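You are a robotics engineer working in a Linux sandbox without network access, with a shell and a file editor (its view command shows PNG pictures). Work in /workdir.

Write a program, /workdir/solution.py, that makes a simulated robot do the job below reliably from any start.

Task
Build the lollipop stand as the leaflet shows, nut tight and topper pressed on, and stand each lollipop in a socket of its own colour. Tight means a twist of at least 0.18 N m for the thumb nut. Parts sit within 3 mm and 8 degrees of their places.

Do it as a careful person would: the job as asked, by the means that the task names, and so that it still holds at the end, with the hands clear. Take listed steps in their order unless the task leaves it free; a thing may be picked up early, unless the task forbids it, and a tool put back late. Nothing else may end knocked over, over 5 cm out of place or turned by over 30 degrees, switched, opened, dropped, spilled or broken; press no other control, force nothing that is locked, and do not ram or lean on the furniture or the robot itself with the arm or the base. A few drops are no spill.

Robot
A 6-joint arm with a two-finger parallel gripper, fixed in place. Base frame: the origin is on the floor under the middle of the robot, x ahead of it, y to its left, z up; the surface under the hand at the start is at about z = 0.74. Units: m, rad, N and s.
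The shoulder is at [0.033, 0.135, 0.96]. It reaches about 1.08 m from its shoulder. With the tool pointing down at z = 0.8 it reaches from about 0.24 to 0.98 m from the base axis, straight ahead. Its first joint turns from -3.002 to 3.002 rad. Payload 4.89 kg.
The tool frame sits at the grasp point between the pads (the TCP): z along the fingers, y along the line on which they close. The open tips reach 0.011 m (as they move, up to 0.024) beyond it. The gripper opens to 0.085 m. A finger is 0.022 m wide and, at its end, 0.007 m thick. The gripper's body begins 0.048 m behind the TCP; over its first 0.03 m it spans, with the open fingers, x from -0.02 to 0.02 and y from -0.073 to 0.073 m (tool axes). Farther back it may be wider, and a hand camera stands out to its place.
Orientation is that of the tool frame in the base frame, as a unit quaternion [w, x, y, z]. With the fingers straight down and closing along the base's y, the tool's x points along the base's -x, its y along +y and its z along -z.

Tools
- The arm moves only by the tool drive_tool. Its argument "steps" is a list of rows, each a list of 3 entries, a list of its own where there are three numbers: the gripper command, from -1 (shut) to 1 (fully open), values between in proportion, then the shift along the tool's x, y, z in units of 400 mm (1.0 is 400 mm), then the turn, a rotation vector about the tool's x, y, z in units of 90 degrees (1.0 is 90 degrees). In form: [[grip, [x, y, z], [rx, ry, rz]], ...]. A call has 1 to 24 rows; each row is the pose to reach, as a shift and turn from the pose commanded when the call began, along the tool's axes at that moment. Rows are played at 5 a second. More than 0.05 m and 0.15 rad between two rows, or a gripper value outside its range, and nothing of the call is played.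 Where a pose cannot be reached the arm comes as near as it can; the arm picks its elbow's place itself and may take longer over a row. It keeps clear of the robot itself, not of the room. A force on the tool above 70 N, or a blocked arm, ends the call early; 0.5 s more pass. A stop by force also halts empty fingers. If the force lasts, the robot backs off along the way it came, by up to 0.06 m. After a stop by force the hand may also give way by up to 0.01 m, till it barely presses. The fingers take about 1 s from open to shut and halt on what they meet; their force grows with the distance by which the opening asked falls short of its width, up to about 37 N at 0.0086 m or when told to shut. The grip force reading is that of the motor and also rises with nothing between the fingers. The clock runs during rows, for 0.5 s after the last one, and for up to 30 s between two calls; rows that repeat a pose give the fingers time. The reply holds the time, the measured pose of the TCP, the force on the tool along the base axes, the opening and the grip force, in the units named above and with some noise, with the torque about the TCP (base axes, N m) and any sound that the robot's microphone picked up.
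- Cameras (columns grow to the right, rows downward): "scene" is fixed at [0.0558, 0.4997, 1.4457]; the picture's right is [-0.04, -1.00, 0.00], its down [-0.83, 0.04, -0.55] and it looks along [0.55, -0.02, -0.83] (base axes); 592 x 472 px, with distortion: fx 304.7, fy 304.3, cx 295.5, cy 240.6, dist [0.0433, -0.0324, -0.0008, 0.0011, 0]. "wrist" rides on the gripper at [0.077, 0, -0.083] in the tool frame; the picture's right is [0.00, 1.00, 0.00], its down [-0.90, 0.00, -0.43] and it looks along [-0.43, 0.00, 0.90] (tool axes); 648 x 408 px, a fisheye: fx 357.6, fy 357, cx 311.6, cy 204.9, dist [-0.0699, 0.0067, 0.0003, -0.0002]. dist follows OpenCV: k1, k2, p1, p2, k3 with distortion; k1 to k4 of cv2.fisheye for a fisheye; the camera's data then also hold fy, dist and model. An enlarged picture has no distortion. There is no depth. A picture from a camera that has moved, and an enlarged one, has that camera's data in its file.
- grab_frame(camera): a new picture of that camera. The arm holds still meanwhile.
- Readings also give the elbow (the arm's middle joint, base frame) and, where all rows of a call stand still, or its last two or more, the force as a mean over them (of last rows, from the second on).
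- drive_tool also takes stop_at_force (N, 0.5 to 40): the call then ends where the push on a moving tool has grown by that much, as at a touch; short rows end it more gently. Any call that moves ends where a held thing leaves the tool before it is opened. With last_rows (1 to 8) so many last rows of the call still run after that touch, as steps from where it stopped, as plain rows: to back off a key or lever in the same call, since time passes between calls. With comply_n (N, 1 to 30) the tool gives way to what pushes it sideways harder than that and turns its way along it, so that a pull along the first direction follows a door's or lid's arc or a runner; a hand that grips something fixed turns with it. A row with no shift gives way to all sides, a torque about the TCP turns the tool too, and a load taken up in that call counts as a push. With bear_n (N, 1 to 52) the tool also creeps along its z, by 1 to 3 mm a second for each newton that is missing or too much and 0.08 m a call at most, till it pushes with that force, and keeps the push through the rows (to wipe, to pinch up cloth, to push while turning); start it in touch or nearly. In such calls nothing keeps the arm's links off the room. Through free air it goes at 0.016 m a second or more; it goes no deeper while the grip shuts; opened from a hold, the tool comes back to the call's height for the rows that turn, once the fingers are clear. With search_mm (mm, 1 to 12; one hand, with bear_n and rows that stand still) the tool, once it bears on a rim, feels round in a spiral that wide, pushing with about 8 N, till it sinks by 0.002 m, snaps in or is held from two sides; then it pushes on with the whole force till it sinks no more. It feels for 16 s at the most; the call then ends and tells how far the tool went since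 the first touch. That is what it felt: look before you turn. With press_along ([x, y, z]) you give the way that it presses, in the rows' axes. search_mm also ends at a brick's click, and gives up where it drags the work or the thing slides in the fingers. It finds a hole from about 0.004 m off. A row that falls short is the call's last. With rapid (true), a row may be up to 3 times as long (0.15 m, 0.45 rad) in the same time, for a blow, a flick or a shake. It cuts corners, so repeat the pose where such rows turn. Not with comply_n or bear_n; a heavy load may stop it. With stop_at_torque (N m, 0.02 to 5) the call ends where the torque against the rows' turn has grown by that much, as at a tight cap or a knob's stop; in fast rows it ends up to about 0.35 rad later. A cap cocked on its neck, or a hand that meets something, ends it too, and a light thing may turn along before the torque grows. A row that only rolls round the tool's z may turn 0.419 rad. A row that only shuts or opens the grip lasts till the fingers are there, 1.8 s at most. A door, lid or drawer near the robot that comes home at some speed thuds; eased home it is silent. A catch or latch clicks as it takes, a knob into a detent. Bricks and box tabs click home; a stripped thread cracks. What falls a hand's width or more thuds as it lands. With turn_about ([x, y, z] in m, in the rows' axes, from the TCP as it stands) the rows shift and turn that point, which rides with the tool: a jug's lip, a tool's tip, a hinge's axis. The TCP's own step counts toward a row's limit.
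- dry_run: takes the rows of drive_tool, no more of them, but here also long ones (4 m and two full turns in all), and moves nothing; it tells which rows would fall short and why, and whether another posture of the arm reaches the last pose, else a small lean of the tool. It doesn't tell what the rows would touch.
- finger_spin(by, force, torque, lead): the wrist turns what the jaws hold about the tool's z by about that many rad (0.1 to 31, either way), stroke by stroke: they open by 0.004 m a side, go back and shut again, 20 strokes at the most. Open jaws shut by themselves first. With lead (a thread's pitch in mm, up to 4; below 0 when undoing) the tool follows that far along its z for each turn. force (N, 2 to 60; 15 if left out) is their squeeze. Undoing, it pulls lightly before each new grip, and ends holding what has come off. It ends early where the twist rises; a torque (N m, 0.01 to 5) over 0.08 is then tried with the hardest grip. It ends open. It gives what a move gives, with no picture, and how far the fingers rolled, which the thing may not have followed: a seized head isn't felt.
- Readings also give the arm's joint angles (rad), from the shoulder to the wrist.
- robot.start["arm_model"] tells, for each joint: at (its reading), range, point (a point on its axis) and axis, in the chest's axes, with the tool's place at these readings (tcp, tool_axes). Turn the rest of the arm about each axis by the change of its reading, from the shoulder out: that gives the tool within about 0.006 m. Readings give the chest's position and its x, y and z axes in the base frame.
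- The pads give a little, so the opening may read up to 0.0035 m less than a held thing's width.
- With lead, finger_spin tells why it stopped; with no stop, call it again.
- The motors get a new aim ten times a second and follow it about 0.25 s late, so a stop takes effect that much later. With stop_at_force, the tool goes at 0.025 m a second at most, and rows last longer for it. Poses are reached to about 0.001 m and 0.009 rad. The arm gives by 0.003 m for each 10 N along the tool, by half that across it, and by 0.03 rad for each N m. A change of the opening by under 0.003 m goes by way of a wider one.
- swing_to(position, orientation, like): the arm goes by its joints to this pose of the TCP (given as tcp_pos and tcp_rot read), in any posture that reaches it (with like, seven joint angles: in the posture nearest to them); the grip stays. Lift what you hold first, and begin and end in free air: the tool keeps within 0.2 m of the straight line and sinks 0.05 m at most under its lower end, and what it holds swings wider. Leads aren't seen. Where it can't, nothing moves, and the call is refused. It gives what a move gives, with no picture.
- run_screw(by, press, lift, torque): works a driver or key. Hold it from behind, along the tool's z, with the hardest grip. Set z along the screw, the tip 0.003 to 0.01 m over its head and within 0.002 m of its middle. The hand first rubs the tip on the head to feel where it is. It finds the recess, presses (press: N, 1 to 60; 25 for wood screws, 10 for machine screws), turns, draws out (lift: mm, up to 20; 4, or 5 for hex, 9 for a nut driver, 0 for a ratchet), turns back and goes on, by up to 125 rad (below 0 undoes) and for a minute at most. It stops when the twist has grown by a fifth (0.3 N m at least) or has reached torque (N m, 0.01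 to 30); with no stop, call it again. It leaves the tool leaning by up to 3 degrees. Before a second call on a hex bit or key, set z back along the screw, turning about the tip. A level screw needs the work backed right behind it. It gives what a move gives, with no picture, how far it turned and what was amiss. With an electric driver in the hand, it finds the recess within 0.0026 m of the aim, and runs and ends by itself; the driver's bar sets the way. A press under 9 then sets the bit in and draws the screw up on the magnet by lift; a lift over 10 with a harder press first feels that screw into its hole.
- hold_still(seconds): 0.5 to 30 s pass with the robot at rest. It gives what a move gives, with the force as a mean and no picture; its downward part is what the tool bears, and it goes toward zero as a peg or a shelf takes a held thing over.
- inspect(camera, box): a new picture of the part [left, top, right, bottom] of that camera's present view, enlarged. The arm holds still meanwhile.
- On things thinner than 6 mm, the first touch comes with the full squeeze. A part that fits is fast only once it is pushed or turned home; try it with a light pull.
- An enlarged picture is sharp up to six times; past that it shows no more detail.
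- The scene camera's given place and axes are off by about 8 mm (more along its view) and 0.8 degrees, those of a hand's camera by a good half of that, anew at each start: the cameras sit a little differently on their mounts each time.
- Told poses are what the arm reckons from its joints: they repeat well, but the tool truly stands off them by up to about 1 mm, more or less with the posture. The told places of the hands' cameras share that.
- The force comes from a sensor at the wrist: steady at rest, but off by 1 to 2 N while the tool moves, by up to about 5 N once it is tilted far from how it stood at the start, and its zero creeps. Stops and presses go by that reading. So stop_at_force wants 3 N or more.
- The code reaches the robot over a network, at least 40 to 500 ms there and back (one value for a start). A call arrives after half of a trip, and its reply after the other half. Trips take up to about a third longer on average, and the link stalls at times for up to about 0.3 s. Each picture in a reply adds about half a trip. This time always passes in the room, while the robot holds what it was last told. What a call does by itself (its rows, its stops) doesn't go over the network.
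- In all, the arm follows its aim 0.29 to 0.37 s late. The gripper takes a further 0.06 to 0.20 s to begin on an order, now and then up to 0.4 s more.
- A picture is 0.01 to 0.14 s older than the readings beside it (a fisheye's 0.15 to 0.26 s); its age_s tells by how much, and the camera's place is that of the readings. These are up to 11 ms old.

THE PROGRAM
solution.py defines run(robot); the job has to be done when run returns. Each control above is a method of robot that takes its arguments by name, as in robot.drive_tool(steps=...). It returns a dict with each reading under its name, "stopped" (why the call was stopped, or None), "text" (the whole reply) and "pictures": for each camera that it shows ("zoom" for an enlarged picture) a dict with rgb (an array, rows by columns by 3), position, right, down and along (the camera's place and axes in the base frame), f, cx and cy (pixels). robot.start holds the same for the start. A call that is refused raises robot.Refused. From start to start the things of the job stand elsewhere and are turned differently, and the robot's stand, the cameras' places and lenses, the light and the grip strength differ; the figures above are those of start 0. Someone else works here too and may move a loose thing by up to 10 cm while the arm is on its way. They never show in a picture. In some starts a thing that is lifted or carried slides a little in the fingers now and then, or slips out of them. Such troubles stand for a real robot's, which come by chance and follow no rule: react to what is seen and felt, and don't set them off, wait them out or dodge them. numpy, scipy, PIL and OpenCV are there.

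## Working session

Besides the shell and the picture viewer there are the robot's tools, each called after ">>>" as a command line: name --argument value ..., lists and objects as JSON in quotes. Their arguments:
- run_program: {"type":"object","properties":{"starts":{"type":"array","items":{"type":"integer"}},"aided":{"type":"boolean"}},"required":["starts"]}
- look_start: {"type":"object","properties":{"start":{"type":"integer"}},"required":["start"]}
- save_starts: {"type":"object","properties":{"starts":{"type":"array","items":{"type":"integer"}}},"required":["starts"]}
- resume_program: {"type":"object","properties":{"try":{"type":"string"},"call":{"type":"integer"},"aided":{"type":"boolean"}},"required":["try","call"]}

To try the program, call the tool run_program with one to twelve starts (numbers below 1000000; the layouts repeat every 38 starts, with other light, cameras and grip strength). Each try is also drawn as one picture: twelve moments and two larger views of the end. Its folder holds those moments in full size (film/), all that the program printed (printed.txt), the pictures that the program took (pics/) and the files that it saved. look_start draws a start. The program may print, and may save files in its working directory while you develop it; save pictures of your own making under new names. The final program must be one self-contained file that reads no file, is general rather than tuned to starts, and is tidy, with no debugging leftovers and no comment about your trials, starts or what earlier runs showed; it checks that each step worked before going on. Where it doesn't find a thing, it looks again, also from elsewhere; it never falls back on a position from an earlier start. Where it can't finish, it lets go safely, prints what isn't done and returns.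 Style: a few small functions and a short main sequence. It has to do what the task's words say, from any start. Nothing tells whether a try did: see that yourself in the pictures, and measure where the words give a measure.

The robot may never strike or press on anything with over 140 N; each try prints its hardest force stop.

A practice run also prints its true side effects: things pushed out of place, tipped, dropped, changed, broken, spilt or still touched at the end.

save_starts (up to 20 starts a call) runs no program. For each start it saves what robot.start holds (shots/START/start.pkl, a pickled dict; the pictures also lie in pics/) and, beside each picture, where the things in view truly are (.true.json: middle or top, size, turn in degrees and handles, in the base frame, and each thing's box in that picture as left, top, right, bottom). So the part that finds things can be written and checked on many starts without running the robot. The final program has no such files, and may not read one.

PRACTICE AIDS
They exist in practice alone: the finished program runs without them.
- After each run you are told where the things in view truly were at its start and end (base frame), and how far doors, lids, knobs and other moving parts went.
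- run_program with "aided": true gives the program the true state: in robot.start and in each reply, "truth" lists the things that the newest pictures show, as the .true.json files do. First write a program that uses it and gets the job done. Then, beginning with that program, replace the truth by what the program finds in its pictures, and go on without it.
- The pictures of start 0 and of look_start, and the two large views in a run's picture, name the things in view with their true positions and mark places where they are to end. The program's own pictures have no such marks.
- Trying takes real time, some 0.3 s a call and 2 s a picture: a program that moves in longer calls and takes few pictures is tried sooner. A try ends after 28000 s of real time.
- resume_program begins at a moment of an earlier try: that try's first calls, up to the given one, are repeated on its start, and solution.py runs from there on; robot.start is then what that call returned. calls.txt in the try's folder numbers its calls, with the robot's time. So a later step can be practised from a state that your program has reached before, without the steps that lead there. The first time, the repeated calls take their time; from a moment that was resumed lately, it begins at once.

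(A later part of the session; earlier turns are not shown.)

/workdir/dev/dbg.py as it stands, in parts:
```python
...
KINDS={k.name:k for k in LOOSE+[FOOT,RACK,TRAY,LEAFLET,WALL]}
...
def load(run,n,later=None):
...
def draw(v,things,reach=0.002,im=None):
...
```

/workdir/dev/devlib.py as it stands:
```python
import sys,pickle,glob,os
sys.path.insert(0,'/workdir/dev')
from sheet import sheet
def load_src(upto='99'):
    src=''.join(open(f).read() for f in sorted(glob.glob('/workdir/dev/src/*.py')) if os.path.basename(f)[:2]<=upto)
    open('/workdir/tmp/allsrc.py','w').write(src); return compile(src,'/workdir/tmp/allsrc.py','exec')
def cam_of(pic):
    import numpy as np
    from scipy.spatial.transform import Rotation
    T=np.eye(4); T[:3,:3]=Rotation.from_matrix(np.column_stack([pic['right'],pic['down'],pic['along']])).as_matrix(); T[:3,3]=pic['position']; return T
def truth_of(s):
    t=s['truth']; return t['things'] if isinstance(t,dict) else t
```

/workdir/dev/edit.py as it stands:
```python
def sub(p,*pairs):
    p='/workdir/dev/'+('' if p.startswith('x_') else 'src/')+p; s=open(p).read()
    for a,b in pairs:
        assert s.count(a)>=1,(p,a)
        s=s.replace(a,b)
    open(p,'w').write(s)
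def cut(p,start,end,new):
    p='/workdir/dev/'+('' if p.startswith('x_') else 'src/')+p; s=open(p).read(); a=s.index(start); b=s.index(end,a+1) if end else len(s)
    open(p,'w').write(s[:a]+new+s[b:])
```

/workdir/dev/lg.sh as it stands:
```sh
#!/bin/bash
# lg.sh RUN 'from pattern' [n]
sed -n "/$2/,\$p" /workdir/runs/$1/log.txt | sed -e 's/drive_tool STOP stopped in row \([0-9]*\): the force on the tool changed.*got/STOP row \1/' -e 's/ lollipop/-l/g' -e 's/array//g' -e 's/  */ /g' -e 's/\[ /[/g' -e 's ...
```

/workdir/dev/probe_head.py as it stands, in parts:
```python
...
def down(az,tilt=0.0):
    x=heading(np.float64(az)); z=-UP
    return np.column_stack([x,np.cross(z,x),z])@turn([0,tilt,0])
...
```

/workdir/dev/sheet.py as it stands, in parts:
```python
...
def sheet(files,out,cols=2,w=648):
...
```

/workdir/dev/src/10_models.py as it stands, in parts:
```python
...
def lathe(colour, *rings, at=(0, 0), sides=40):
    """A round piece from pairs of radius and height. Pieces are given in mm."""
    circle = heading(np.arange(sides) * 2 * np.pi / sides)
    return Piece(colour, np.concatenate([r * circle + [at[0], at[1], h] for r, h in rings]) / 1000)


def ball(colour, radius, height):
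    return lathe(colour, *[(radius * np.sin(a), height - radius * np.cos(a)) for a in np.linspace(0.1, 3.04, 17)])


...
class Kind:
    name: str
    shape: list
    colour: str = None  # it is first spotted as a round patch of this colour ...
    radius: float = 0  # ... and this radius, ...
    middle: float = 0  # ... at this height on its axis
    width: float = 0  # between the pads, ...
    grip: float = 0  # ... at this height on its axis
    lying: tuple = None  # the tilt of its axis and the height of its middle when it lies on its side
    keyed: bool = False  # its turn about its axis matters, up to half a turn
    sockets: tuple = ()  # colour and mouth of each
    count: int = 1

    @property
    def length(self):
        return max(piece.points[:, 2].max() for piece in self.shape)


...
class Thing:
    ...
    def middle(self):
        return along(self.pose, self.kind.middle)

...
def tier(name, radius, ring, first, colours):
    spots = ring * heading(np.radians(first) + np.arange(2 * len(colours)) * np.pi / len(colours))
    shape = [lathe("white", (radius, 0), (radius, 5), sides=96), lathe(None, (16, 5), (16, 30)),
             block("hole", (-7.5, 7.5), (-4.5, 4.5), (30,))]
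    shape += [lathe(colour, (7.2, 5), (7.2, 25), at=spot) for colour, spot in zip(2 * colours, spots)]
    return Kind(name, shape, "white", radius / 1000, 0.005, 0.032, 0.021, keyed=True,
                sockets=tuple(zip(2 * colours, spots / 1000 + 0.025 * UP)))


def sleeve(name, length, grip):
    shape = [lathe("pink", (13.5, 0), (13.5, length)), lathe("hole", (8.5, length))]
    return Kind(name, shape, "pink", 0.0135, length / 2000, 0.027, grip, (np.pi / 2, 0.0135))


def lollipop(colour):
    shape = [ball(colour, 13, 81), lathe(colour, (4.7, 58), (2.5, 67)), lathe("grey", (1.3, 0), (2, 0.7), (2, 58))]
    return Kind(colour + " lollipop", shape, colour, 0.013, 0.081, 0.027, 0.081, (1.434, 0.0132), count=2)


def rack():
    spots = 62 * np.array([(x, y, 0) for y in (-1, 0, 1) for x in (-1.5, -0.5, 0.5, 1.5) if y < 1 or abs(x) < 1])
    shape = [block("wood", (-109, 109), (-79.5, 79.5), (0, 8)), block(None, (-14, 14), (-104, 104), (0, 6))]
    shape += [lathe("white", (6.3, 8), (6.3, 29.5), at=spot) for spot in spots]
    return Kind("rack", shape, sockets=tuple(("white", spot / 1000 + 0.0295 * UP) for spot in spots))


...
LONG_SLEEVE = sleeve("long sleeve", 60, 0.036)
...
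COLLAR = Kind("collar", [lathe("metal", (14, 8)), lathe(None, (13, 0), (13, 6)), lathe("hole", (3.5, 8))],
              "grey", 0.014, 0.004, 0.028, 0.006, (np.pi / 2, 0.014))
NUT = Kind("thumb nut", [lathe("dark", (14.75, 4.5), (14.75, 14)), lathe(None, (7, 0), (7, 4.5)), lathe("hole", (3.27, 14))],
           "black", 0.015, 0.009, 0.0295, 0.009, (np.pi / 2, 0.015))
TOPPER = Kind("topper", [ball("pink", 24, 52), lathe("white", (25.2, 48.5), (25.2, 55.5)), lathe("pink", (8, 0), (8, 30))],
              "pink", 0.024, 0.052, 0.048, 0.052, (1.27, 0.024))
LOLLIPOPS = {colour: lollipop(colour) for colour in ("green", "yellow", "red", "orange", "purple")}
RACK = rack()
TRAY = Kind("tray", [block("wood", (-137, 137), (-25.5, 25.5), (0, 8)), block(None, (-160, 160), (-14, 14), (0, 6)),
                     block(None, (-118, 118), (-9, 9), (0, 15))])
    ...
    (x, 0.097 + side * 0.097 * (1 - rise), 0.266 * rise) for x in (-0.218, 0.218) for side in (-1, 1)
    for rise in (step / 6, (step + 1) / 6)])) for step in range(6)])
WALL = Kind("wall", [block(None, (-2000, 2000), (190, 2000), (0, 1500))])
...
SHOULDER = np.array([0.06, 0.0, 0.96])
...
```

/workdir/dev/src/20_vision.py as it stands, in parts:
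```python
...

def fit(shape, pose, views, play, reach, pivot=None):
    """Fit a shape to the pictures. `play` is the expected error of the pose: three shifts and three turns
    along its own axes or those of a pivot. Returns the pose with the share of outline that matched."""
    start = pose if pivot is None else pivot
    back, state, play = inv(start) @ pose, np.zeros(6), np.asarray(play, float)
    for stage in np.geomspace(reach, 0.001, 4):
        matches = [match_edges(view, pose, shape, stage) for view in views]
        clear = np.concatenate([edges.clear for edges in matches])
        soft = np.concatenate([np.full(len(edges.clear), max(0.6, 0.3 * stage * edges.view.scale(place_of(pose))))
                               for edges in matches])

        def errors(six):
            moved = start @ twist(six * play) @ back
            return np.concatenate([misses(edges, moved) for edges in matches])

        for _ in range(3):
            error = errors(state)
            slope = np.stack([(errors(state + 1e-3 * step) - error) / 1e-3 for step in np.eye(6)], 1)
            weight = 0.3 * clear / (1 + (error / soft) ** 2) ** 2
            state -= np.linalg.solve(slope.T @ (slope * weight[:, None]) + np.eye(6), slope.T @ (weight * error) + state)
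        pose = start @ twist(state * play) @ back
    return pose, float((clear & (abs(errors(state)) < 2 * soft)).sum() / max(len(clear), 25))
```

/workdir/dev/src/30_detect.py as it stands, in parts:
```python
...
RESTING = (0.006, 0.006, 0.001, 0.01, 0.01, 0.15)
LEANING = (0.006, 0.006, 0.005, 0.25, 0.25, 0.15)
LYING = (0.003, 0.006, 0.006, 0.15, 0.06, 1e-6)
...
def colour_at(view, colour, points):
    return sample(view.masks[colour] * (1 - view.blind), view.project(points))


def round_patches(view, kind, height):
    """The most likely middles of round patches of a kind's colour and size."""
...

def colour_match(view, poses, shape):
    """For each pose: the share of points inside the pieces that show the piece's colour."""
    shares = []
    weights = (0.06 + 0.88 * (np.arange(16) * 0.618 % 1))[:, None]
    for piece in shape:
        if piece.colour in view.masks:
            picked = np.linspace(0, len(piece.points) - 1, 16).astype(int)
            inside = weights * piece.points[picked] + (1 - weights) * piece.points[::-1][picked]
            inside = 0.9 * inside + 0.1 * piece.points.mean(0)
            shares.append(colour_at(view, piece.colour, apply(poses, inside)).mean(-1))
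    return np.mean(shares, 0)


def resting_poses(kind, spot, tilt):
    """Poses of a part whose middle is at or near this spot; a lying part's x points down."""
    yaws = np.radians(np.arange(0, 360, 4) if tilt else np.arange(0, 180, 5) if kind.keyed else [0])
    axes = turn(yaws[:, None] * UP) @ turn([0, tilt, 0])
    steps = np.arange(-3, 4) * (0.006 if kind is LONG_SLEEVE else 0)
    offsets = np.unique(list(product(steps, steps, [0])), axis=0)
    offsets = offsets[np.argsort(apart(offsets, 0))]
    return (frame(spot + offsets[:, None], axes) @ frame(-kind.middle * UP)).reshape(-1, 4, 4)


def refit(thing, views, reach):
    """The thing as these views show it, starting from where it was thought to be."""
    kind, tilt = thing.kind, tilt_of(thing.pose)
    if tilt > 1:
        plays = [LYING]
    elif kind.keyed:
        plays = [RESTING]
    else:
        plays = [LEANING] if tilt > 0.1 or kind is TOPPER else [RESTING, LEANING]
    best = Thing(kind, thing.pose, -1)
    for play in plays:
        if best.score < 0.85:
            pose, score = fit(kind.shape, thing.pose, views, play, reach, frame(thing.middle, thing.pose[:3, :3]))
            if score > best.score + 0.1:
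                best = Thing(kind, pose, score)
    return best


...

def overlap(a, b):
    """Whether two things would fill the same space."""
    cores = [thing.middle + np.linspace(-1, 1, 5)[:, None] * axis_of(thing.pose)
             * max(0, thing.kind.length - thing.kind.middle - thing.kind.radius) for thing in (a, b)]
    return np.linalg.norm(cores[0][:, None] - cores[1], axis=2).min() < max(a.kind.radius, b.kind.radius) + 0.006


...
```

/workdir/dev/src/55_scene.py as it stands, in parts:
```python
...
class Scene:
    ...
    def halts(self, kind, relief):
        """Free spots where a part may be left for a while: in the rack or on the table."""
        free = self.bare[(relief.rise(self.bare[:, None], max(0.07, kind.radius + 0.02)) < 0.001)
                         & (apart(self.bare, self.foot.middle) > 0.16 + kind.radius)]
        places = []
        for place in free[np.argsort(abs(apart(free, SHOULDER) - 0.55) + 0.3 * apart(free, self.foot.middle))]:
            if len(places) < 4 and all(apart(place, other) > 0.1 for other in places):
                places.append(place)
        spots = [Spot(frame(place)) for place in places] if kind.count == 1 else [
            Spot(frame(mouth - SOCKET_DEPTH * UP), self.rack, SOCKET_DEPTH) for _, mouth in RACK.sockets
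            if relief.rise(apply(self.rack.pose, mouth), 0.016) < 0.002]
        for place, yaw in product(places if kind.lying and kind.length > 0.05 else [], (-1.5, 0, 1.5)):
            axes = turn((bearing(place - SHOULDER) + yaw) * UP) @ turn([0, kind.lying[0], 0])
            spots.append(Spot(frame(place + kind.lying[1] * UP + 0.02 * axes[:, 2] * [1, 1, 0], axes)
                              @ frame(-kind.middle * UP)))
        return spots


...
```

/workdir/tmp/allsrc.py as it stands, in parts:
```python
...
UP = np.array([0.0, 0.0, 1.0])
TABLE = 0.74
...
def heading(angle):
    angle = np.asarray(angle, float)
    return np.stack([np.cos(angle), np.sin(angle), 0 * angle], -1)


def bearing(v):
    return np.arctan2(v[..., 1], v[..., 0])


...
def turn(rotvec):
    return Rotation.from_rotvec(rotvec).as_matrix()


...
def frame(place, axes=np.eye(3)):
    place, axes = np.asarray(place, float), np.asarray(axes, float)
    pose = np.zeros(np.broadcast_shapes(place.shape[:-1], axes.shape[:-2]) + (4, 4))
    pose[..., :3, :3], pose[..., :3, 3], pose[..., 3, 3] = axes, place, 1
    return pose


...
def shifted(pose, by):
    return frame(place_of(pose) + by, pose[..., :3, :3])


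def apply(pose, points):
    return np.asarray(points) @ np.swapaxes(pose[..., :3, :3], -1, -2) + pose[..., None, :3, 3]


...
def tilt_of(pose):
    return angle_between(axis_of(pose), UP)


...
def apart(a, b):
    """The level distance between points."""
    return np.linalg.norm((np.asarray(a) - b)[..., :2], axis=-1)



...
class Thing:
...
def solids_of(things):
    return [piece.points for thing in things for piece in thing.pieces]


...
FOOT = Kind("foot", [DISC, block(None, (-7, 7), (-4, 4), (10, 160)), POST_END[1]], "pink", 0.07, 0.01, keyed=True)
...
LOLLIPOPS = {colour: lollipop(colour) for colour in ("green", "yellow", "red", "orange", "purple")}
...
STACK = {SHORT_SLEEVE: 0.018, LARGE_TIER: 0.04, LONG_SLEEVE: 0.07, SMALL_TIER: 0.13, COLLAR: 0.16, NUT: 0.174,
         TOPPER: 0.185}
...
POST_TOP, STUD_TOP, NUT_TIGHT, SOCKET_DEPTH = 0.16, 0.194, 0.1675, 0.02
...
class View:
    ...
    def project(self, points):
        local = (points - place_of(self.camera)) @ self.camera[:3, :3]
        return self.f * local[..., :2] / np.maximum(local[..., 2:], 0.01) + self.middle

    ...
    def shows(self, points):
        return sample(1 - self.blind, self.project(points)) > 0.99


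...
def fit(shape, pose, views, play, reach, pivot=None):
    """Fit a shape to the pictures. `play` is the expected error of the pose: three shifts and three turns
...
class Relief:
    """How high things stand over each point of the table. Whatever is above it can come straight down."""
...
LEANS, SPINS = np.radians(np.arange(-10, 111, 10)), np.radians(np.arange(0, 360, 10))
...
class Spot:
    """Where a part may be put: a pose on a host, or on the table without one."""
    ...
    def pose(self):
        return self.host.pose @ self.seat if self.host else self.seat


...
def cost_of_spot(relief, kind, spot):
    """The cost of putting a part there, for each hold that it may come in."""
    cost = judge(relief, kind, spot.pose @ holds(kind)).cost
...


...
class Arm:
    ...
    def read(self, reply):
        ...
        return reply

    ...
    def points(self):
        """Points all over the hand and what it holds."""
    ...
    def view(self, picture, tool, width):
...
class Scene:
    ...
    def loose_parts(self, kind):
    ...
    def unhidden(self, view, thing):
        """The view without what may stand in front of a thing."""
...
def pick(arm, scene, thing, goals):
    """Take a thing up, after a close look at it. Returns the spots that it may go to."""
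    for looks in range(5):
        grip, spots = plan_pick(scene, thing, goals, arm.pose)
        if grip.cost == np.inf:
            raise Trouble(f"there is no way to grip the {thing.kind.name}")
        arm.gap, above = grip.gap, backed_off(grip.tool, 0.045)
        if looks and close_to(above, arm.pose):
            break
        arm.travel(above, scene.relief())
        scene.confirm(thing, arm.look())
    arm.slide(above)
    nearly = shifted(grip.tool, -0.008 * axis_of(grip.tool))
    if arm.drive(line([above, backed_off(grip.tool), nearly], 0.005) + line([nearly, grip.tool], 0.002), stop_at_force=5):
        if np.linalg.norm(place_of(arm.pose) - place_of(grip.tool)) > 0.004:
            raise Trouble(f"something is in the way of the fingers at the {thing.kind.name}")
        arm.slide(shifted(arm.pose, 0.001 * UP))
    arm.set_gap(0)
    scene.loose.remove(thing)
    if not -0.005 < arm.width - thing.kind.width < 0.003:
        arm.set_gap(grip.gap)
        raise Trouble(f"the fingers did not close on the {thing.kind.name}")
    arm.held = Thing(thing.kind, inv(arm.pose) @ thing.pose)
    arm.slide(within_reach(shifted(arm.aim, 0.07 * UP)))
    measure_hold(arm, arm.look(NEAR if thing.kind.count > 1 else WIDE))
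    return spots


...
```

View /workdir/tmp/a.png

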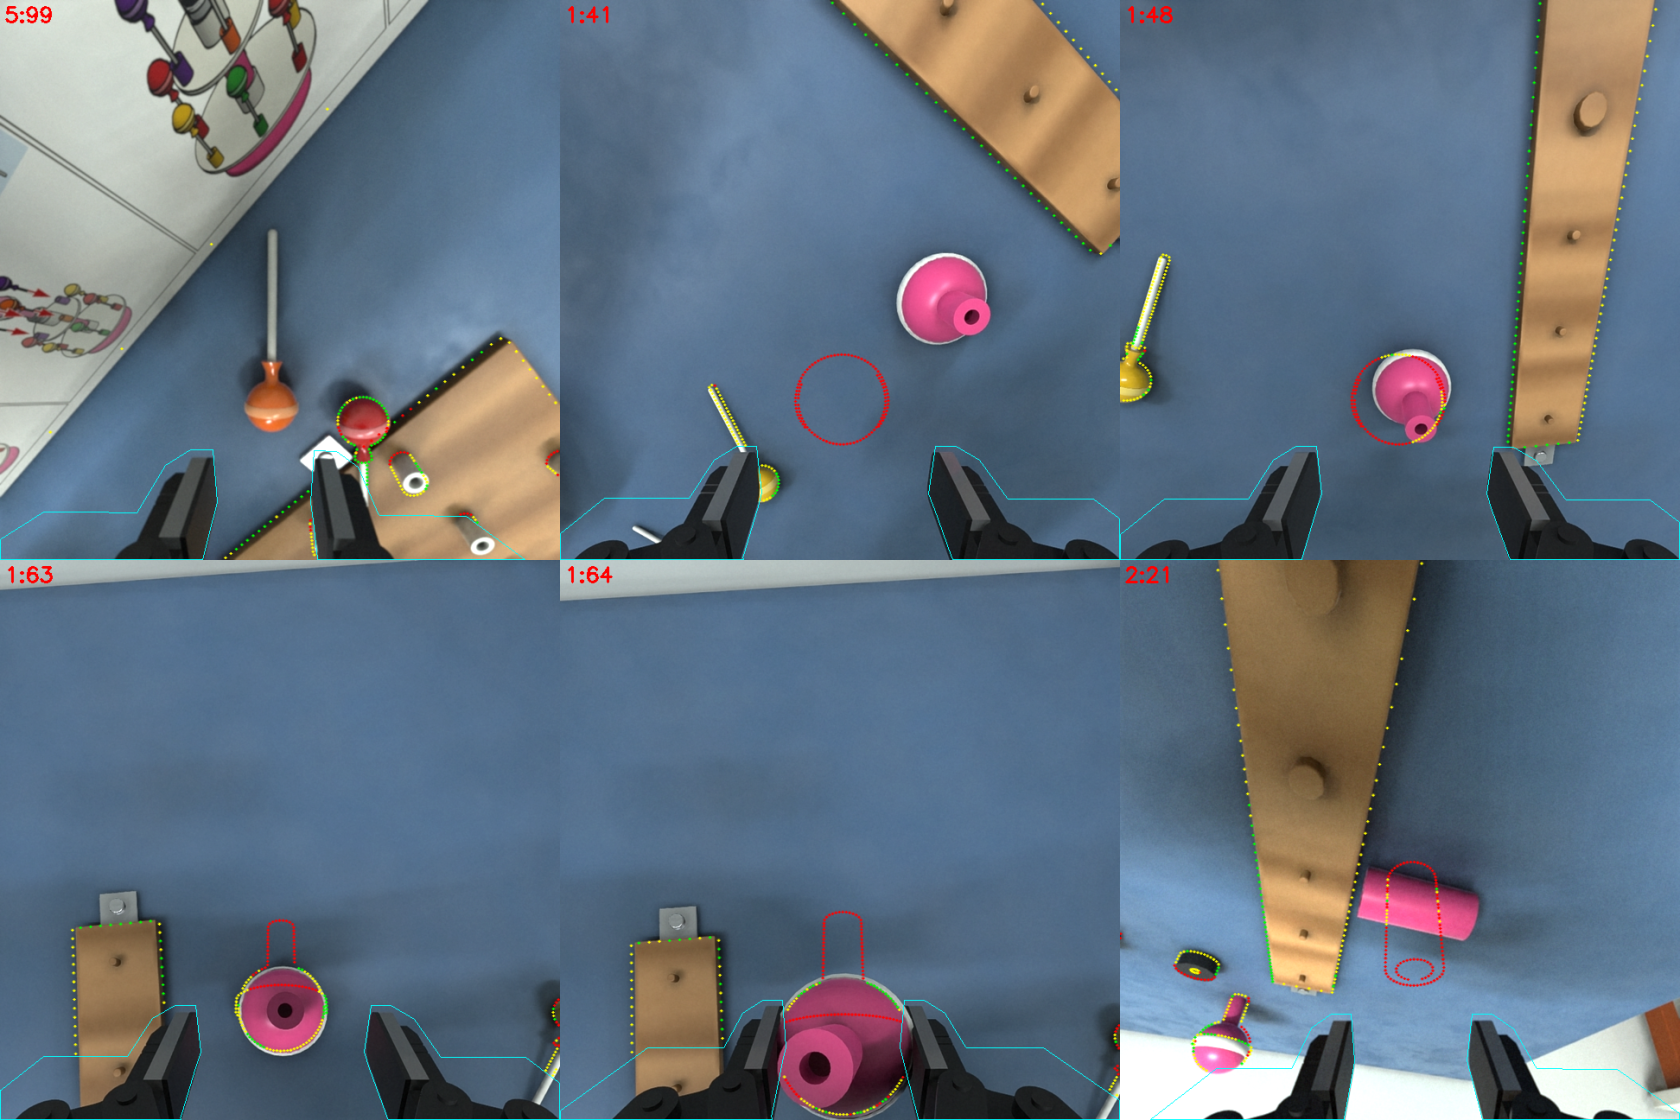

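```bash
cd /workdir
cd dev; cat > t_reach.py <<'E'
from dbg import *
import json
rows=[]
for s in range(38):
    foot=[t for f in glob.glob(f'/workdir/shots/{s}/pics/*.true.json') for t in json.load(open(f))['things'] if t['name']=='stand foot']
    if not foot: print(s,'no foot'); continue
    f=foot[0]; P=frame([*f['centre'][:2],TABLE],turn(np.radians(f['yaw'])*UP))
    stand=[Thing(FOOT,P)]+[Thing(k,shifted(P,h*UP)) for k,h in STACK.items()]
    out=[]; placed=[]
    for tier in stand:
        socks=[(Spot(frame(m-SOCKET_DEPTH*UP),tier,SOCKET_DEPTH),c) for c,m in tier.kind.sockets]
        pops=[Thing(LOLLIPOPS[c],sp.pose) for sp,c in socks]
        for (sp,c),me in zip(socks,pops):
            rel=Relief(solids_of(stand+placed+[p for p in pops if p is not me]))
            cost=cost_of_spot(rel,me.kind,sp)[:,0][:len(LEANS)]
            ok=[f"{np.degrees(l):.0f}" for l,x in zip(LEANS,cost) if x<np.inf]
            out.append(f"{cost[4:].min():.0f}({ok[0]}-{ok[-1]})" if ok else "INF")
        placed+=pops
    print(s,f"r={apart(P[:3,3],0):.2f}",*out)
E
python3 t_reach.py
```

```text
0 r=0.73 1(10-50) 2(10-30) 2(10-30) 1(10-50) 1(10-50) 1(10-50) 2(-10-40) 2(-10-40) 1(-10-50) 1(-10-50)
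1 r=0.60 1(10-50) 1(10-50) 1(10-50) 1(10-50) 2(10-50) 1(10-50) 1(-10-50) 1(-10-50) 2(-10-50) 2(-10-50)
2 r=0.54 2(10-50) 1(10-50) 1(10-50) 1(10-50) 1(10-50) 2(10-50) 1(-10-50) 1(-10-50) 1(-10-50) inf(-10-20)
3 r=0.76 1(10-50) inf(10-20) inf(10-20) 1(10-50) 1(10-50) 1(10-50) 2(-10-30) 3(-10-30) 1(-10-50) 1(-10-50)
4 r=0.72 1(10-50) 2(10-50) inf(10-20) 1(10-50) 1(10-50) 1(10-50) 1(-10-50) 3(-10-30) 1(-10-50) 1(-10-50)
5 r=0.69 1(10-40) 1(10-50) 1(10-50) 1(10-50) 1(10-50) 2(10-50) 1(-10-50) 1(-10-50) 1(-10-50) 2(-10-40)
6 r=0.60 1(10-50) 2(10-50) 1(10-50) 1(10-50) 1(10-50) 1(10-50) inf(-10-20) 1(-10-50) 1(-10-50) 1(-10-50)
7 r=0.53 1(10-50) 1(10-50) 1(10-50) 1(10-50) 2(10-50) 2(10-50) 1(-10-50) 1(-10-50) 2(-10-50) 1(-10-50)
8 r=0.68 1(10-50) 1(10-50) 1(10-50) 2(10-40) 1(10-50) 1(10-50) 1(-10-50) 2(-10-50) 1(-10-50) 1(-10-50)
9 r=0.73 1(10-50) 1(10-50) 1(10-50) inf(10-20) 1(10-50) 1(10-50) 1(-10-50) 2(-10-40) 2(-10-30) 1(-10-50)
10 r=0.63 1(10-50) 1(10-50) 1(10-50) inf(10-20) 1(10-50) 1(10-50) 1(-10-50) 2(-10-50) 2(-10-50) 1(-10-50)
11 r=0.69 2(10-40) 1(10-50) 1(10-50) 1(10-50) 1(10-50) 1(10-50) 2(-10-30) 1(-10-50) 1(-10-50) 1(-10-50)
12 r=0.73 1(10-50) 2(10-30) 1(10-30) 1(10-50) 1(10-50) 1(10-50) 2(-10-40) 1(-10-40) 1(-10-50) 1(-10-50)
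13 r=0.54 1(10-50) 1(10-50) 2(10-50) 2(10-50) 1(10-50) 1(10-50) 1(-10-50) inf(-10-20) 1(-10-50) 1(-10-50)
14 r=0.75 1(10-50) 1(10-50) inf(10-20) 1(10-50) 1(10-50) 1(10-50) 1(-10-50) inf(-10-20) 1(-10-50) 1(-10-50)
15 r=0.79 2(10-40) inf(10-10) 1(10-50) 1(10-50) 1(10-50) 1(10-50) inf(-10-10) 1(-10-50) 1(-10-50) 1(-10-50)
16 r=0.48 1(10-50) 1(10-50) 1(10-50) 2(10-40) 2(10-50) 1(10-50) 1(-10-50) 2(-10-50) 2(-10-50) 1(-10-50)
17 r=0.62 1(10-50) 2(10-50) 2(10-50) 1(10-50) 1(10-50) 1(10-50) 2(-10-50) 1(-10-50) 1(-10-50) 1(-10-50)
18 r=0.51 1(10-50) 1(10-50) 1(10-50) 1(10-50) 1(10-50) 1(10-50) 1(-10-50) 1(-10-50) 1(-10-50) 2(-10-50)
19 r=0.75 2(10-30) 1(10-50) 1(10-50) 1(10-50) 1(10-50) 2(10-30) 1(-10-50) 1(-10-50) 1(-10-50) inf(-10-20)
20 r=0.73 1(10-50) 2(10-30) 2(10-30) 1(10-50) 1(10-50) 1(10-50) 2(-10-40) 2(-10-40) 1(-10-50) 1(-10-50)
21 r=0.72 1(10-50) 1(10-50) 1(10-50) 3(10-30) 2(10-40) 1(10-50) 1(-10-50) 1(-10-50) 2(-10-30) 1(-10-50)
22 r=0.63 1(10-50) 1(10-50) 1(10-50) 1(10-50) 1(10-50) 1(10-50) 1(-10-50) 1(-10-50) 1(-10-50) 2(-10-50)
23 r=0.54 1(10-50) 1(10-50) 1(10-50) 1(10-50) 1(10-50) 2(10-50) 1(-10-50) 1(-10-50) 2(-10-50) 2(-10-50)
24 r=0.62 1(10-50) 1(10-50) 1(10-50) 1(10-50) inf(10-20) 1(10-50) 1(-10-50) 1(-10-50) 2(-10-50) 1(-10-50)
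25 r=0.61 2(10-50) 1(10-50) 1(10-50) 1(10-50) 1(10-50) 2(10-50) 1(-10-50) 1(-10-50) 1(-10-50) 2(-10-50)
26 r=0.64 1(10-50) 1(10-50) 1(10-50) 1(10-50) 1(10-50) 1(10-50) 1(-10-50) 2(-10-50) 1(-10-50) 1(-10-50)
27 r=0.47 1(10-50) 1(10-50) 1(10-50) 2(10-30) 1(10-50) 1(10-50) 2(-10-50) 2(-10-50) 2(-10-50) 1(-10-50)
28 r=0.64 1(10-50) 1(10-50) 1(10-50) 2(10-30) 1(10-50) 1(10-50) 1(-10-50) 2(-10-50) 1(-10-50) 1(-10-50)
29 r=0.74 1(10-50) 2(10-50) inf(10-20) 1(10-50) 1(10-50) 1(10-50) 1(-10-50) inf(-10-20) 1(-10-50) 1(-10-50)
30 r=0.46 1(10-50) 2(10-40) 1(10-50) 1(10-50) 2(10-50) 1(10-50) 2(-10-30) 1(-10-50) 1(-10-50) 1(-10-50)
31 r=0.66 1(10-50) 1(10-50) 1(10-50) 1(10-50) 2(10-40) 1(10-50) 1(-10-50) 1(-10-50) 2(-10-30) 1(-10-50)
32 r=0.65 1(10-50) 1(10-50) 1(10-50) 1(10-50) 1(10-50) 1(10-50) 1(-10-50) 1(-10-50) 1(-10-50) 2(-10-50)
33 r=0.74 1(10-50) 3(10-30) 2(10-30) 1(10-50) 1(10-50) 1(10-50) 2(-10-30) 1(-10-40) 1(-10-50) 1(-10-50)
34 r=0.58 2(10-50) 1(10-50) 1(10-50) 1(10-50) 1(10-50) 2(10-50) 1(-10-50) 1(-10-50) 1(-10-50) 2(-10-50)
35 r=0.56 1(10-50) 1(10-50) 1(10-50) 1(10-50) 2(10-30) 1(10-50) 1(-10-50) 1(-10-50) 2(-10-40) 1(-10-50)
36 r=0.73 1(10-50) 3(10-30) 2(10-30) 1(10-50) 1(10-50) 1(10-50) 2(-10-30) 1(-10-40) 1(-10-50) 1(-10-50)
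37 r=0.75 inf(10-20) 1(10-50) 1(10-50) 1(10-50) 1(10-50) 3(10-30) 1(-10-50) 1(-10-50) 1(-10-50) inf(-10-20)
```

```bash
cd /workdir; cd dev; python3 - <<'E'
from dbg import *
ims=[]
for run,n,box in [('014_start1',64,(200,440,460,648)),('014_start1',41,(340,250,560,430)),('014_start0',54,None),('014_start0',55,None),('014_start0',43,None),('014_start0',72,None)]:
    arm,sc,v=load(run,n)
    im=np.clip(v.rgb*(130/v.level),0,255).astype('u1')[:,:,::-1]
    if box is None:
        c=v.project((Thing(arm.held.kind,arm.pose@arm.held.pose) if arm.held else min(sc.loose,key=lambda t:apart(t.middle,arm.pose[:3,3]))).middle).astype(int); r=110 if arm.held else 70
        box=(c[0]-r,max(c[1]-r,0),c[0]+r,min(c[1]+r,648))
    ims.append(cv2.resize(im[box[1]:box[3],box[0]:box[2]],(440,440),interpolation=cv2.INTER_CUBIC))
sheet(ims,'/workdir/tmp/a.png',3,400)
E
```

```text
(no output)
```

View /workdir/tmp/a.png

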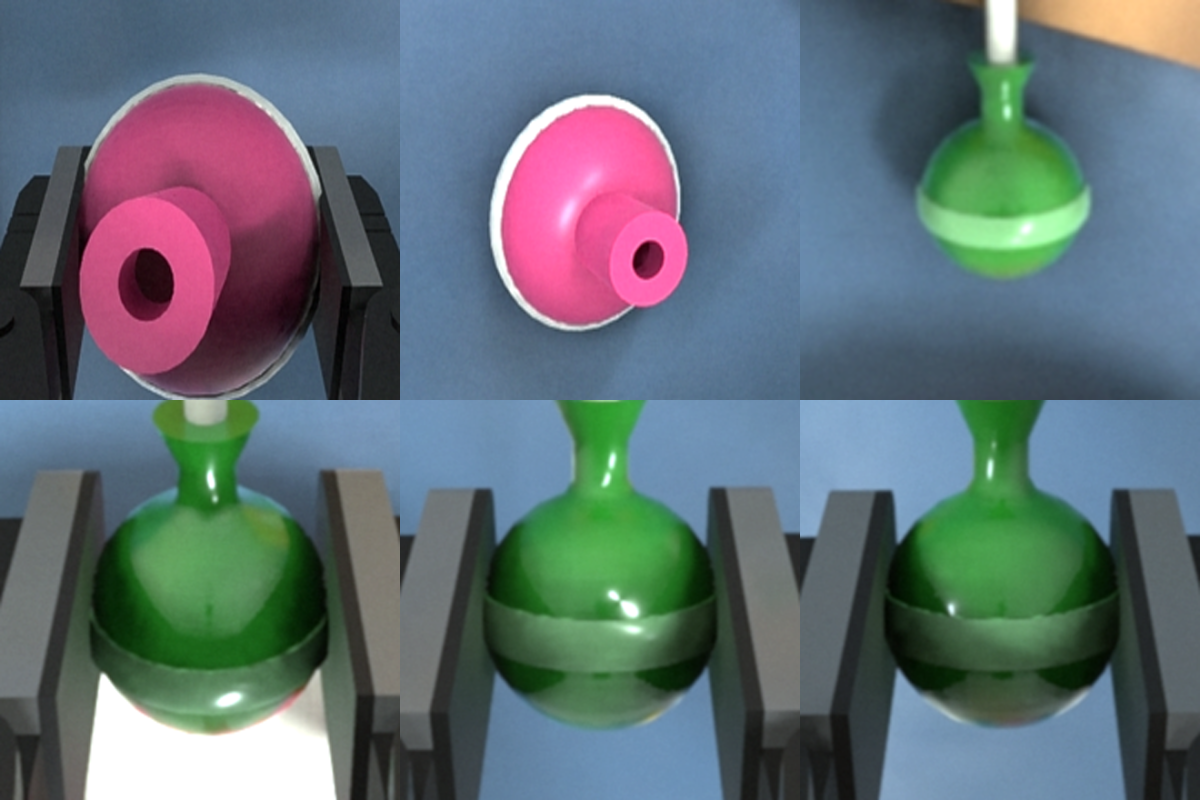

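```bash
cd /workdir/dev; cp -r src /workdir/tmp/src_v1; python3 - <<'E'
from edit import *
cut('10_models.py','def lollipop(colour):','def rack():','''def lollipop(colour):
    shape = [ball(colour, 13, 81), lathe(colour, (13.45, 78.7), (13.45, 83.3)), lathe(colour, (4.7, 58), (2.6, 64)),
             lathe(colour, (2.6, 64), (2.6, 69)), lathe("grey", (1.3, 0), (2, 0.7), (2, 58))]
    return Kind(colour + " lollipop", shape, colour, 0.013, 0.081, 0.027, 0.081, [(1.434, 0.0132)], count=2)


''')
sub('10_models.py',
('''    lying: tuple = None  # the tilt of its axis and the height of its middle when it lies on its side
''','''    rests: list = ()  # the tilt of its axis and the height of its middle, for each way in which it may lie
'''),
('0.032, 0.021, keyed=True','0.032, 0.021, [(0, 0.005)], keyed=True'),
('''0.027, grip, (np.pi / 2, 0.0135))''','''0.027, grip,
                [(0, length / 2000), (np.pi / 2, 0.0135)])'''),
('0.028, 0.006, (np.pi / 2, 0.014))','0.028, 0.006, [(0, 0.004), (np.pi / 2, 0.014)])'),
)
cut('10_models.py','NUT = Kind(','LOLLIPOPS =','''NUT = Kind("thumb nut", [lathe("dark", (14.75, 4.5), (14.75, 14)), lathe(None, (7, 0), (7, 4.5)),
                         lathe("hole", (3.27, 14)), lathe("hole", (3.27, 0))],
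           "black", 0.015, 0.009, 0.0295, 0.009, [(0, 0.009), (np.pi / 2, 0.015), (np.pi, 0.005)])
TOPPER = Kind("topper", [ball("pink", 24, 52), lathe("white", (25.2, 48.5), (25.2, 55.5)),
                         lathe("pink", (8, 0), (8, 30)), lathe("hole", (3.2, 0))],
              "pink", 0.024, 0.052, 0.048, 0.052, [(0, 0.052), (1.24, 0.024), (np.pi, 0.024)])
''')
cut('30_detect.py','def colour_match(','def overlap(','''def colour_match(view, poses, shape):
    """For each pose: the share of points inside the pieces that show the piece's colour."""
    shares = []
    weights = np.clip(1.4 * (np.arange(24) * 0.618 % 1) - 0.2, 0, 1)[:, None]
    for piece in shape:
        if piece.colour in view.masks:
            picked = (np.arange(24) * 0.382 % 1 * len(piece.points)).astype(int)
            inside = weights * piece.points[picked] + (1 - weights) * piece.points[::-1][picked]
            inside = 0.92 * inside + 0.08 * piece.points.mean(0)
            shares.append(colour_at(view, piece.colour, apply(poses, inside)).mean(-1))
    return np.mean(shares, 0)


def on_its_side(tilt):
    return np.sin(tilt) > 0.8


def resting_poses(kind, spot, tilt):
    """Poses of a part whose middle is at or near this spot; a lying part's x points down."""
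    yaws = np.radians(np.arange(0, 360, 4) if on_its_side(tilt) else np.arange(0, 180, 5) if kind.keyed else [0])
    axes = turn(yaws[:, None] * UP) @ turn([0, tilt, 0])
    steps = np.arange(-6, 7) * (0.004 if kind is LONG_SLEEVE else 0)
    offsets = np.unique(list(product(steps, steps, [0])), axis=0)
    offsets = offsets[np.argsort(apart(offsets, 0))]
    return (frame(spot + offsets[:, None], axes) @ frame(-kind.middle * UP)).reshape(-1, 4, 4)


def refit(thing, views, reach):
    """The thing as these views show it, starting from where it was thought to be."""
    kind, tilt = thing.kind, tilt_of(thing.pose)
    if on_its_side(tilt):
        plays = [LYING]
    elif kind.keyed:
        plays = [RESTING]
    else:
        plays = [LEANING] if np.sin(tilt) > 0.1 or kind is TOPPER else [RESTING, LEANING]
    best = Thing(kind, thing.pose, -1)
    for play in plays:
        if best.score < 0.85:
            pose, score = fit(kind.shape, thing.pose, views, play, reach, frame(thing.middle, thing.pose[:3, :3]))
            if score > best.score + 0.1:
                best = Thing(kind, pose, score)
    return best


def sightings(view, kind):
    """Each place where the view seems to show this kind of part."""
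    for tilt, height in kind.rests:
        for spot in round_patches(view, kind, TABLE + height):
            poses = resting_poses(kind, spot, tilt)
            match = colour_match(view, poses, kind.shape)
            if match.max() > 0.5 and view.shows(spot):
                thing = refit(Thing(kind, poses[match.argmax()]), [view], 0.005 + kind.radius / 10)
                if thing.score > 0.5:
                    yield thing


''')
sub('55_scene.py',('''        for place, yaw in product(places if kind.lying and kind.length > 0.05 else [], (-1.5, 0, 1.5)):
            axes = turn((bearing(place - SHOULDER) + yaw) * UP) @ turn([0, kind.lying[0], 0])
            spots.append(Spot(frame(place + kind.lying[1] * UP + 0.02 * axes[:, 2] * [1, 1, 0], axes)''',
'''        for place, (tilt, height), yaw in product(places, [rest for rest in kind.rests if on_its_side(rest[0])], (-1.5, 0, 1.5)):
            axes = turn((bearing(place - SHOULDER) + yaw) * UP) @ turn([0, tilt, 0])
            spots.append(Spot(frame(place + height * UP + 0.02 * axes[:, 2] * [1, 1, 0], axes)'''))
E
cat > t_sight.py <<'E'
from dbg import *
run,kind=sys.argv[1],KINDS[sys.argv[2]]
for n in map(int,sys.argv[3:]):
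    arm,sc,v=load(run,n,max(n,13))
    print(n,[((1000*t.middle).round().astype(int).tolist(),int(np.degrees(tilt_of(t.pose))),round(t.score,2)) for t in sorted(sightings(v,kind),key=lambda t:-t.score)[:3]])
E
python3 t_sight.py 014_start1 topper 6 7 8 9 10 11 12 41 45 46 47 48 63; python3 t_sight.py 014_start2 'long sleeve' 8 9 10 11 12 21 25;  python3 t_sight.py 014_start0 'thumb nut' 8 9 10 11 12 33; python3 t_sight.py 014_start5 topper 10 11 12 41
```

```text
6 []
7 [([453, 705, 791], 0, 0.89)]
8 [([455, 706, 792], 2, 0.91)]
9 [([455, 706, 790], 0, 1.0)]
10 [([456, 707, 789], 0, 0.95)]
11 []
12 []
41 [([416, 772, 758], 179, 0.91)]
45 [([414, 771, 761], 178, 0.91)]
46 []
47 [([415, 771, 763], 178, 1.0), ([418, 760, 791], 2, 0.63)]
48 [([416, 773, 759], 179, 0.94)]
63 [([416, 772, 758], 179, 1.0), ([416, 772, 764], 11, 0.95)]
8 [([172, 755, 754], 89, 0.84), ([162, 765, 753], 89, 0.54), ([185, 740, 770], 4, 0.51)]
9 [([78, 553, 770], 4, 0.65), ([167, 761, 753], 90, 0.62)]
10 []
11 []
12 []
21 [([174, 755, 754], 91, 0.88)]
25 [([177, 753, 754], 90, 0.67), ([171, 759, 754], 89, 0.67)]
8 [([231, 528, 749], 0, 0.72), ([230, 527, 745], 179, 0.53)]
9 [([232, 528, 749], 0, 0.91), ([233, 527, 745], 179, 0.79)]
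10 [([231, 528, 749], 0, 1.0), ([232, 529, 745], 179, 0.81)]
11 [([231, 527, 749], 0, 0.9), ([230, 529, 745], 179, 0.73)]
12 []
33 [([231, 528, 749], 0, 1.0), ([231, 528, 748], 175, 0.91)]
10 [([181, 341, 764], 70, 0.92)]
11 [([181, 341, 765], 68, 0.95)]
12 []
41 [([181, 341, 764], 68, 0.9)]
```

```bash
cd /workdir/dev; python3 - <<'E'
from dbg import *
ims=[]
for run,n,k in [('014_start2',25,'long sleeve'),('014_start2',9,'long sleeve'),('014_start2',30,'long sleeve')]:
    arm,sc,v=load(run,n,max(n,13))
    t=max(sightings(v,KINDS[k]),key=lambda t:t.score-apart(t.middle,[.175,.756,0]))
    im=draw(v,[t]); c=v.project(t.middle).astype(int); r=100
    ims.append(cv2.resize(im[max(c[1]-r,0):c[1]+r,max(c[0]-r,0):c[0]+r],(440,440),interpolation=cv2.INTER_CUBIC))
sheet(ims,'/workdir/tmp/a.png',3,400)
E
```

```text
(no output)
```

View /workdir/tmp/a.png

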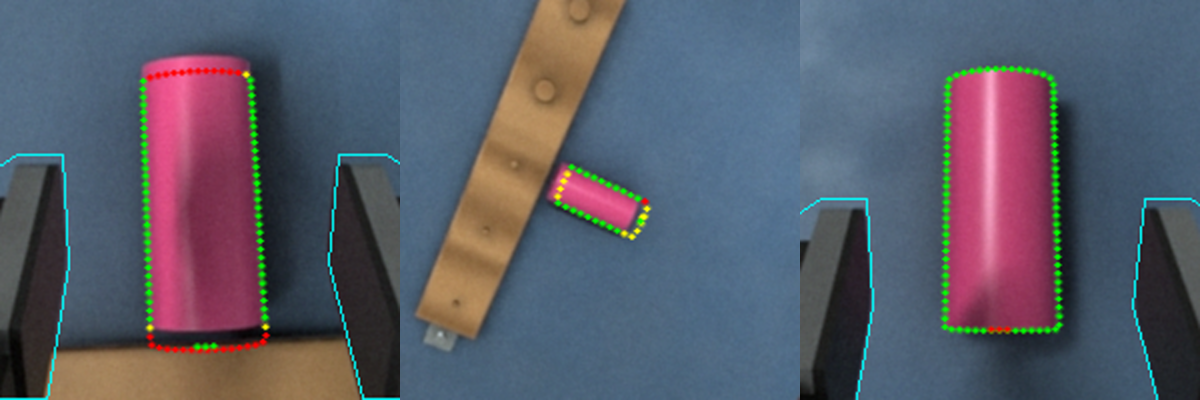

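```bash
cd /workdir/dev; python3 - <<'E'
from edit import *
sub('10_models.py',('(np.pi, 0.024)]','(np.pi, 0.0195)]'))
E
cat > t_conv.py <<'E'
from dbg import *
import re,time,dbg
cases=[]
for run in ['014_start0','014_start1','014_start2','014_start5']:
    for l in open(f'/workdir/runs/{run}/log.txt'):
        m=re.search(r'#(\d+) confirm (.*) s ([\d.]+)',l)
        if m and (float(m[3])>0.8 or (run[-1]=='2' and m[1]=='25')):
            arm,sc,v=load(run,int(m[1])); t=min(sc.loose_parts(KINDS[m[2]]),key=lambda t:apart(t.middle,arm.pose[:3,3])); v=sc.unhidden(v,t)
            if run[-1]=='2' and m[1]=='25': t.pose=shifted(t.pose,[.008,-.007,0])
            t=refit(refit(t,[v],0.008),[v],0.004); cases.append((t,v))
print(len(cases),'mean score',np.mean([t.score for t,v in cases]).round(3),'min',min(t.score for t,v in cases))
print('lollipop z',np.array([1000*t.middle[2] for t,v in cases if t.kind.count>1]))
src=open('/workdir/dev/src/20_vision.py').read(); src=src[src.index('def fit('):]
variants={'now':src,'cauchy':src.replace('** 2) ** 2','** 2) ** (1 if stage == reach else 2)'),'it5':src.replace('range(3)','range(6)'),
 'cauchyall':src.replace('** 2) ** 2','** 2)'),'cauchy5':src.replace('** 2) ** 2','** 2) ** (1 if stage == reach else 2)').replace('reach, 0.001, 4','reach, 0.001, 5')}
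for name,code in variants.items():
    exec(code,vars(dbg)); rng=np.random.default_rng(0); bad={}; t0=time.time(); n=0
    for t,v in cases:
        for k in range(6):
            d=heading(rng.uniform(0,7))*rng.uniform(.003,.008); R=turn(UP*rng.normal(0,.04))
            p=frame(t.middle+d,R)@frame(-t.middle)@t.pose
            s=dbg.refit(Thing(t.kind,p),[v],0.008); n+=1
            if np.linalg.norm(s.middle-t.middle)>.002: bad[t.kind.name[-6:]]=bad.get(t.kind.name[-6:],0)+1
    print(name,n,bad,f'{time.time()-t0:.0f}s')
E
python3 t_conv.py
```

```text
53 mean score 0.951 min 0.8436363636363636
lollipop z [751.6 751.1 751.9 752.6 751.9 752.2 752.2 752.  751.3 751.8 757.6 750.4 752.4 752.3 749.8 750.5 750.5 749.5 750.4 750.3 750.5 749.3 750.5 749.1 751.6 750.4 751. ]
now 318 {'llipop': 14, 'e tier': 1} 4s
cauchy 318 {'llipop': 12} 4s
it5 318 {'llipop': 7} 5s
cauchyall 318 {'llipop': 9} 5s
cauchy5 318 {'llipop': 7} 6s
```

```bash
cd /workdir/dev; python3 - <<'E'
from edit import *
sub('10_models.py',('ball(colour, 13, 81), lathe(colour, (13.45, 78.7), (13.45, 83.3))','ball(colour, 12.85, 81), lathe(colour, (13.2, 78.7), (13.2, 83.3))'))
sub('20_vision.py',('** 2) ** 2','** 2) ** (1 if stage == reach else 2)'),('range(3):\n            error','range(5):\n            error'))
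E
sed -i "s/^variants=.*/variants={'now':src}/; /^ 'cauchyall'/d" t_conv.py; python3 t_conv.py;  python3 t_sight.py 014_start2 'long sleeve' 8 9 21 25
```

```text
53 mean score 0.957 min 0.8436363636363636
lollipop z [752.5 750.7 752.1 752.9 752.5 753.4 753.3 752.4 752.1 751.4 757.9 751.6 753.9 753.8 750.3 751.2 751.  750.2 750.9 750.6 751.  749.7 751.1 749.9 752.9 751.3 751.8]
now 318 {'llipop': 10} 6s
8 [([172, 755, 754], 89, 0.84), ([163, 764, 753], 89, 0.62)]
9 [([171, 757, 753], 90, 0.84), ([79, 552, 770], 5, 0.64)]
21 [([174, 755, 754], 90, 0.93)]
25 [([174, 756, 754], 90, 0.98), ([174, 756, 754], 89, 0.97)]
```

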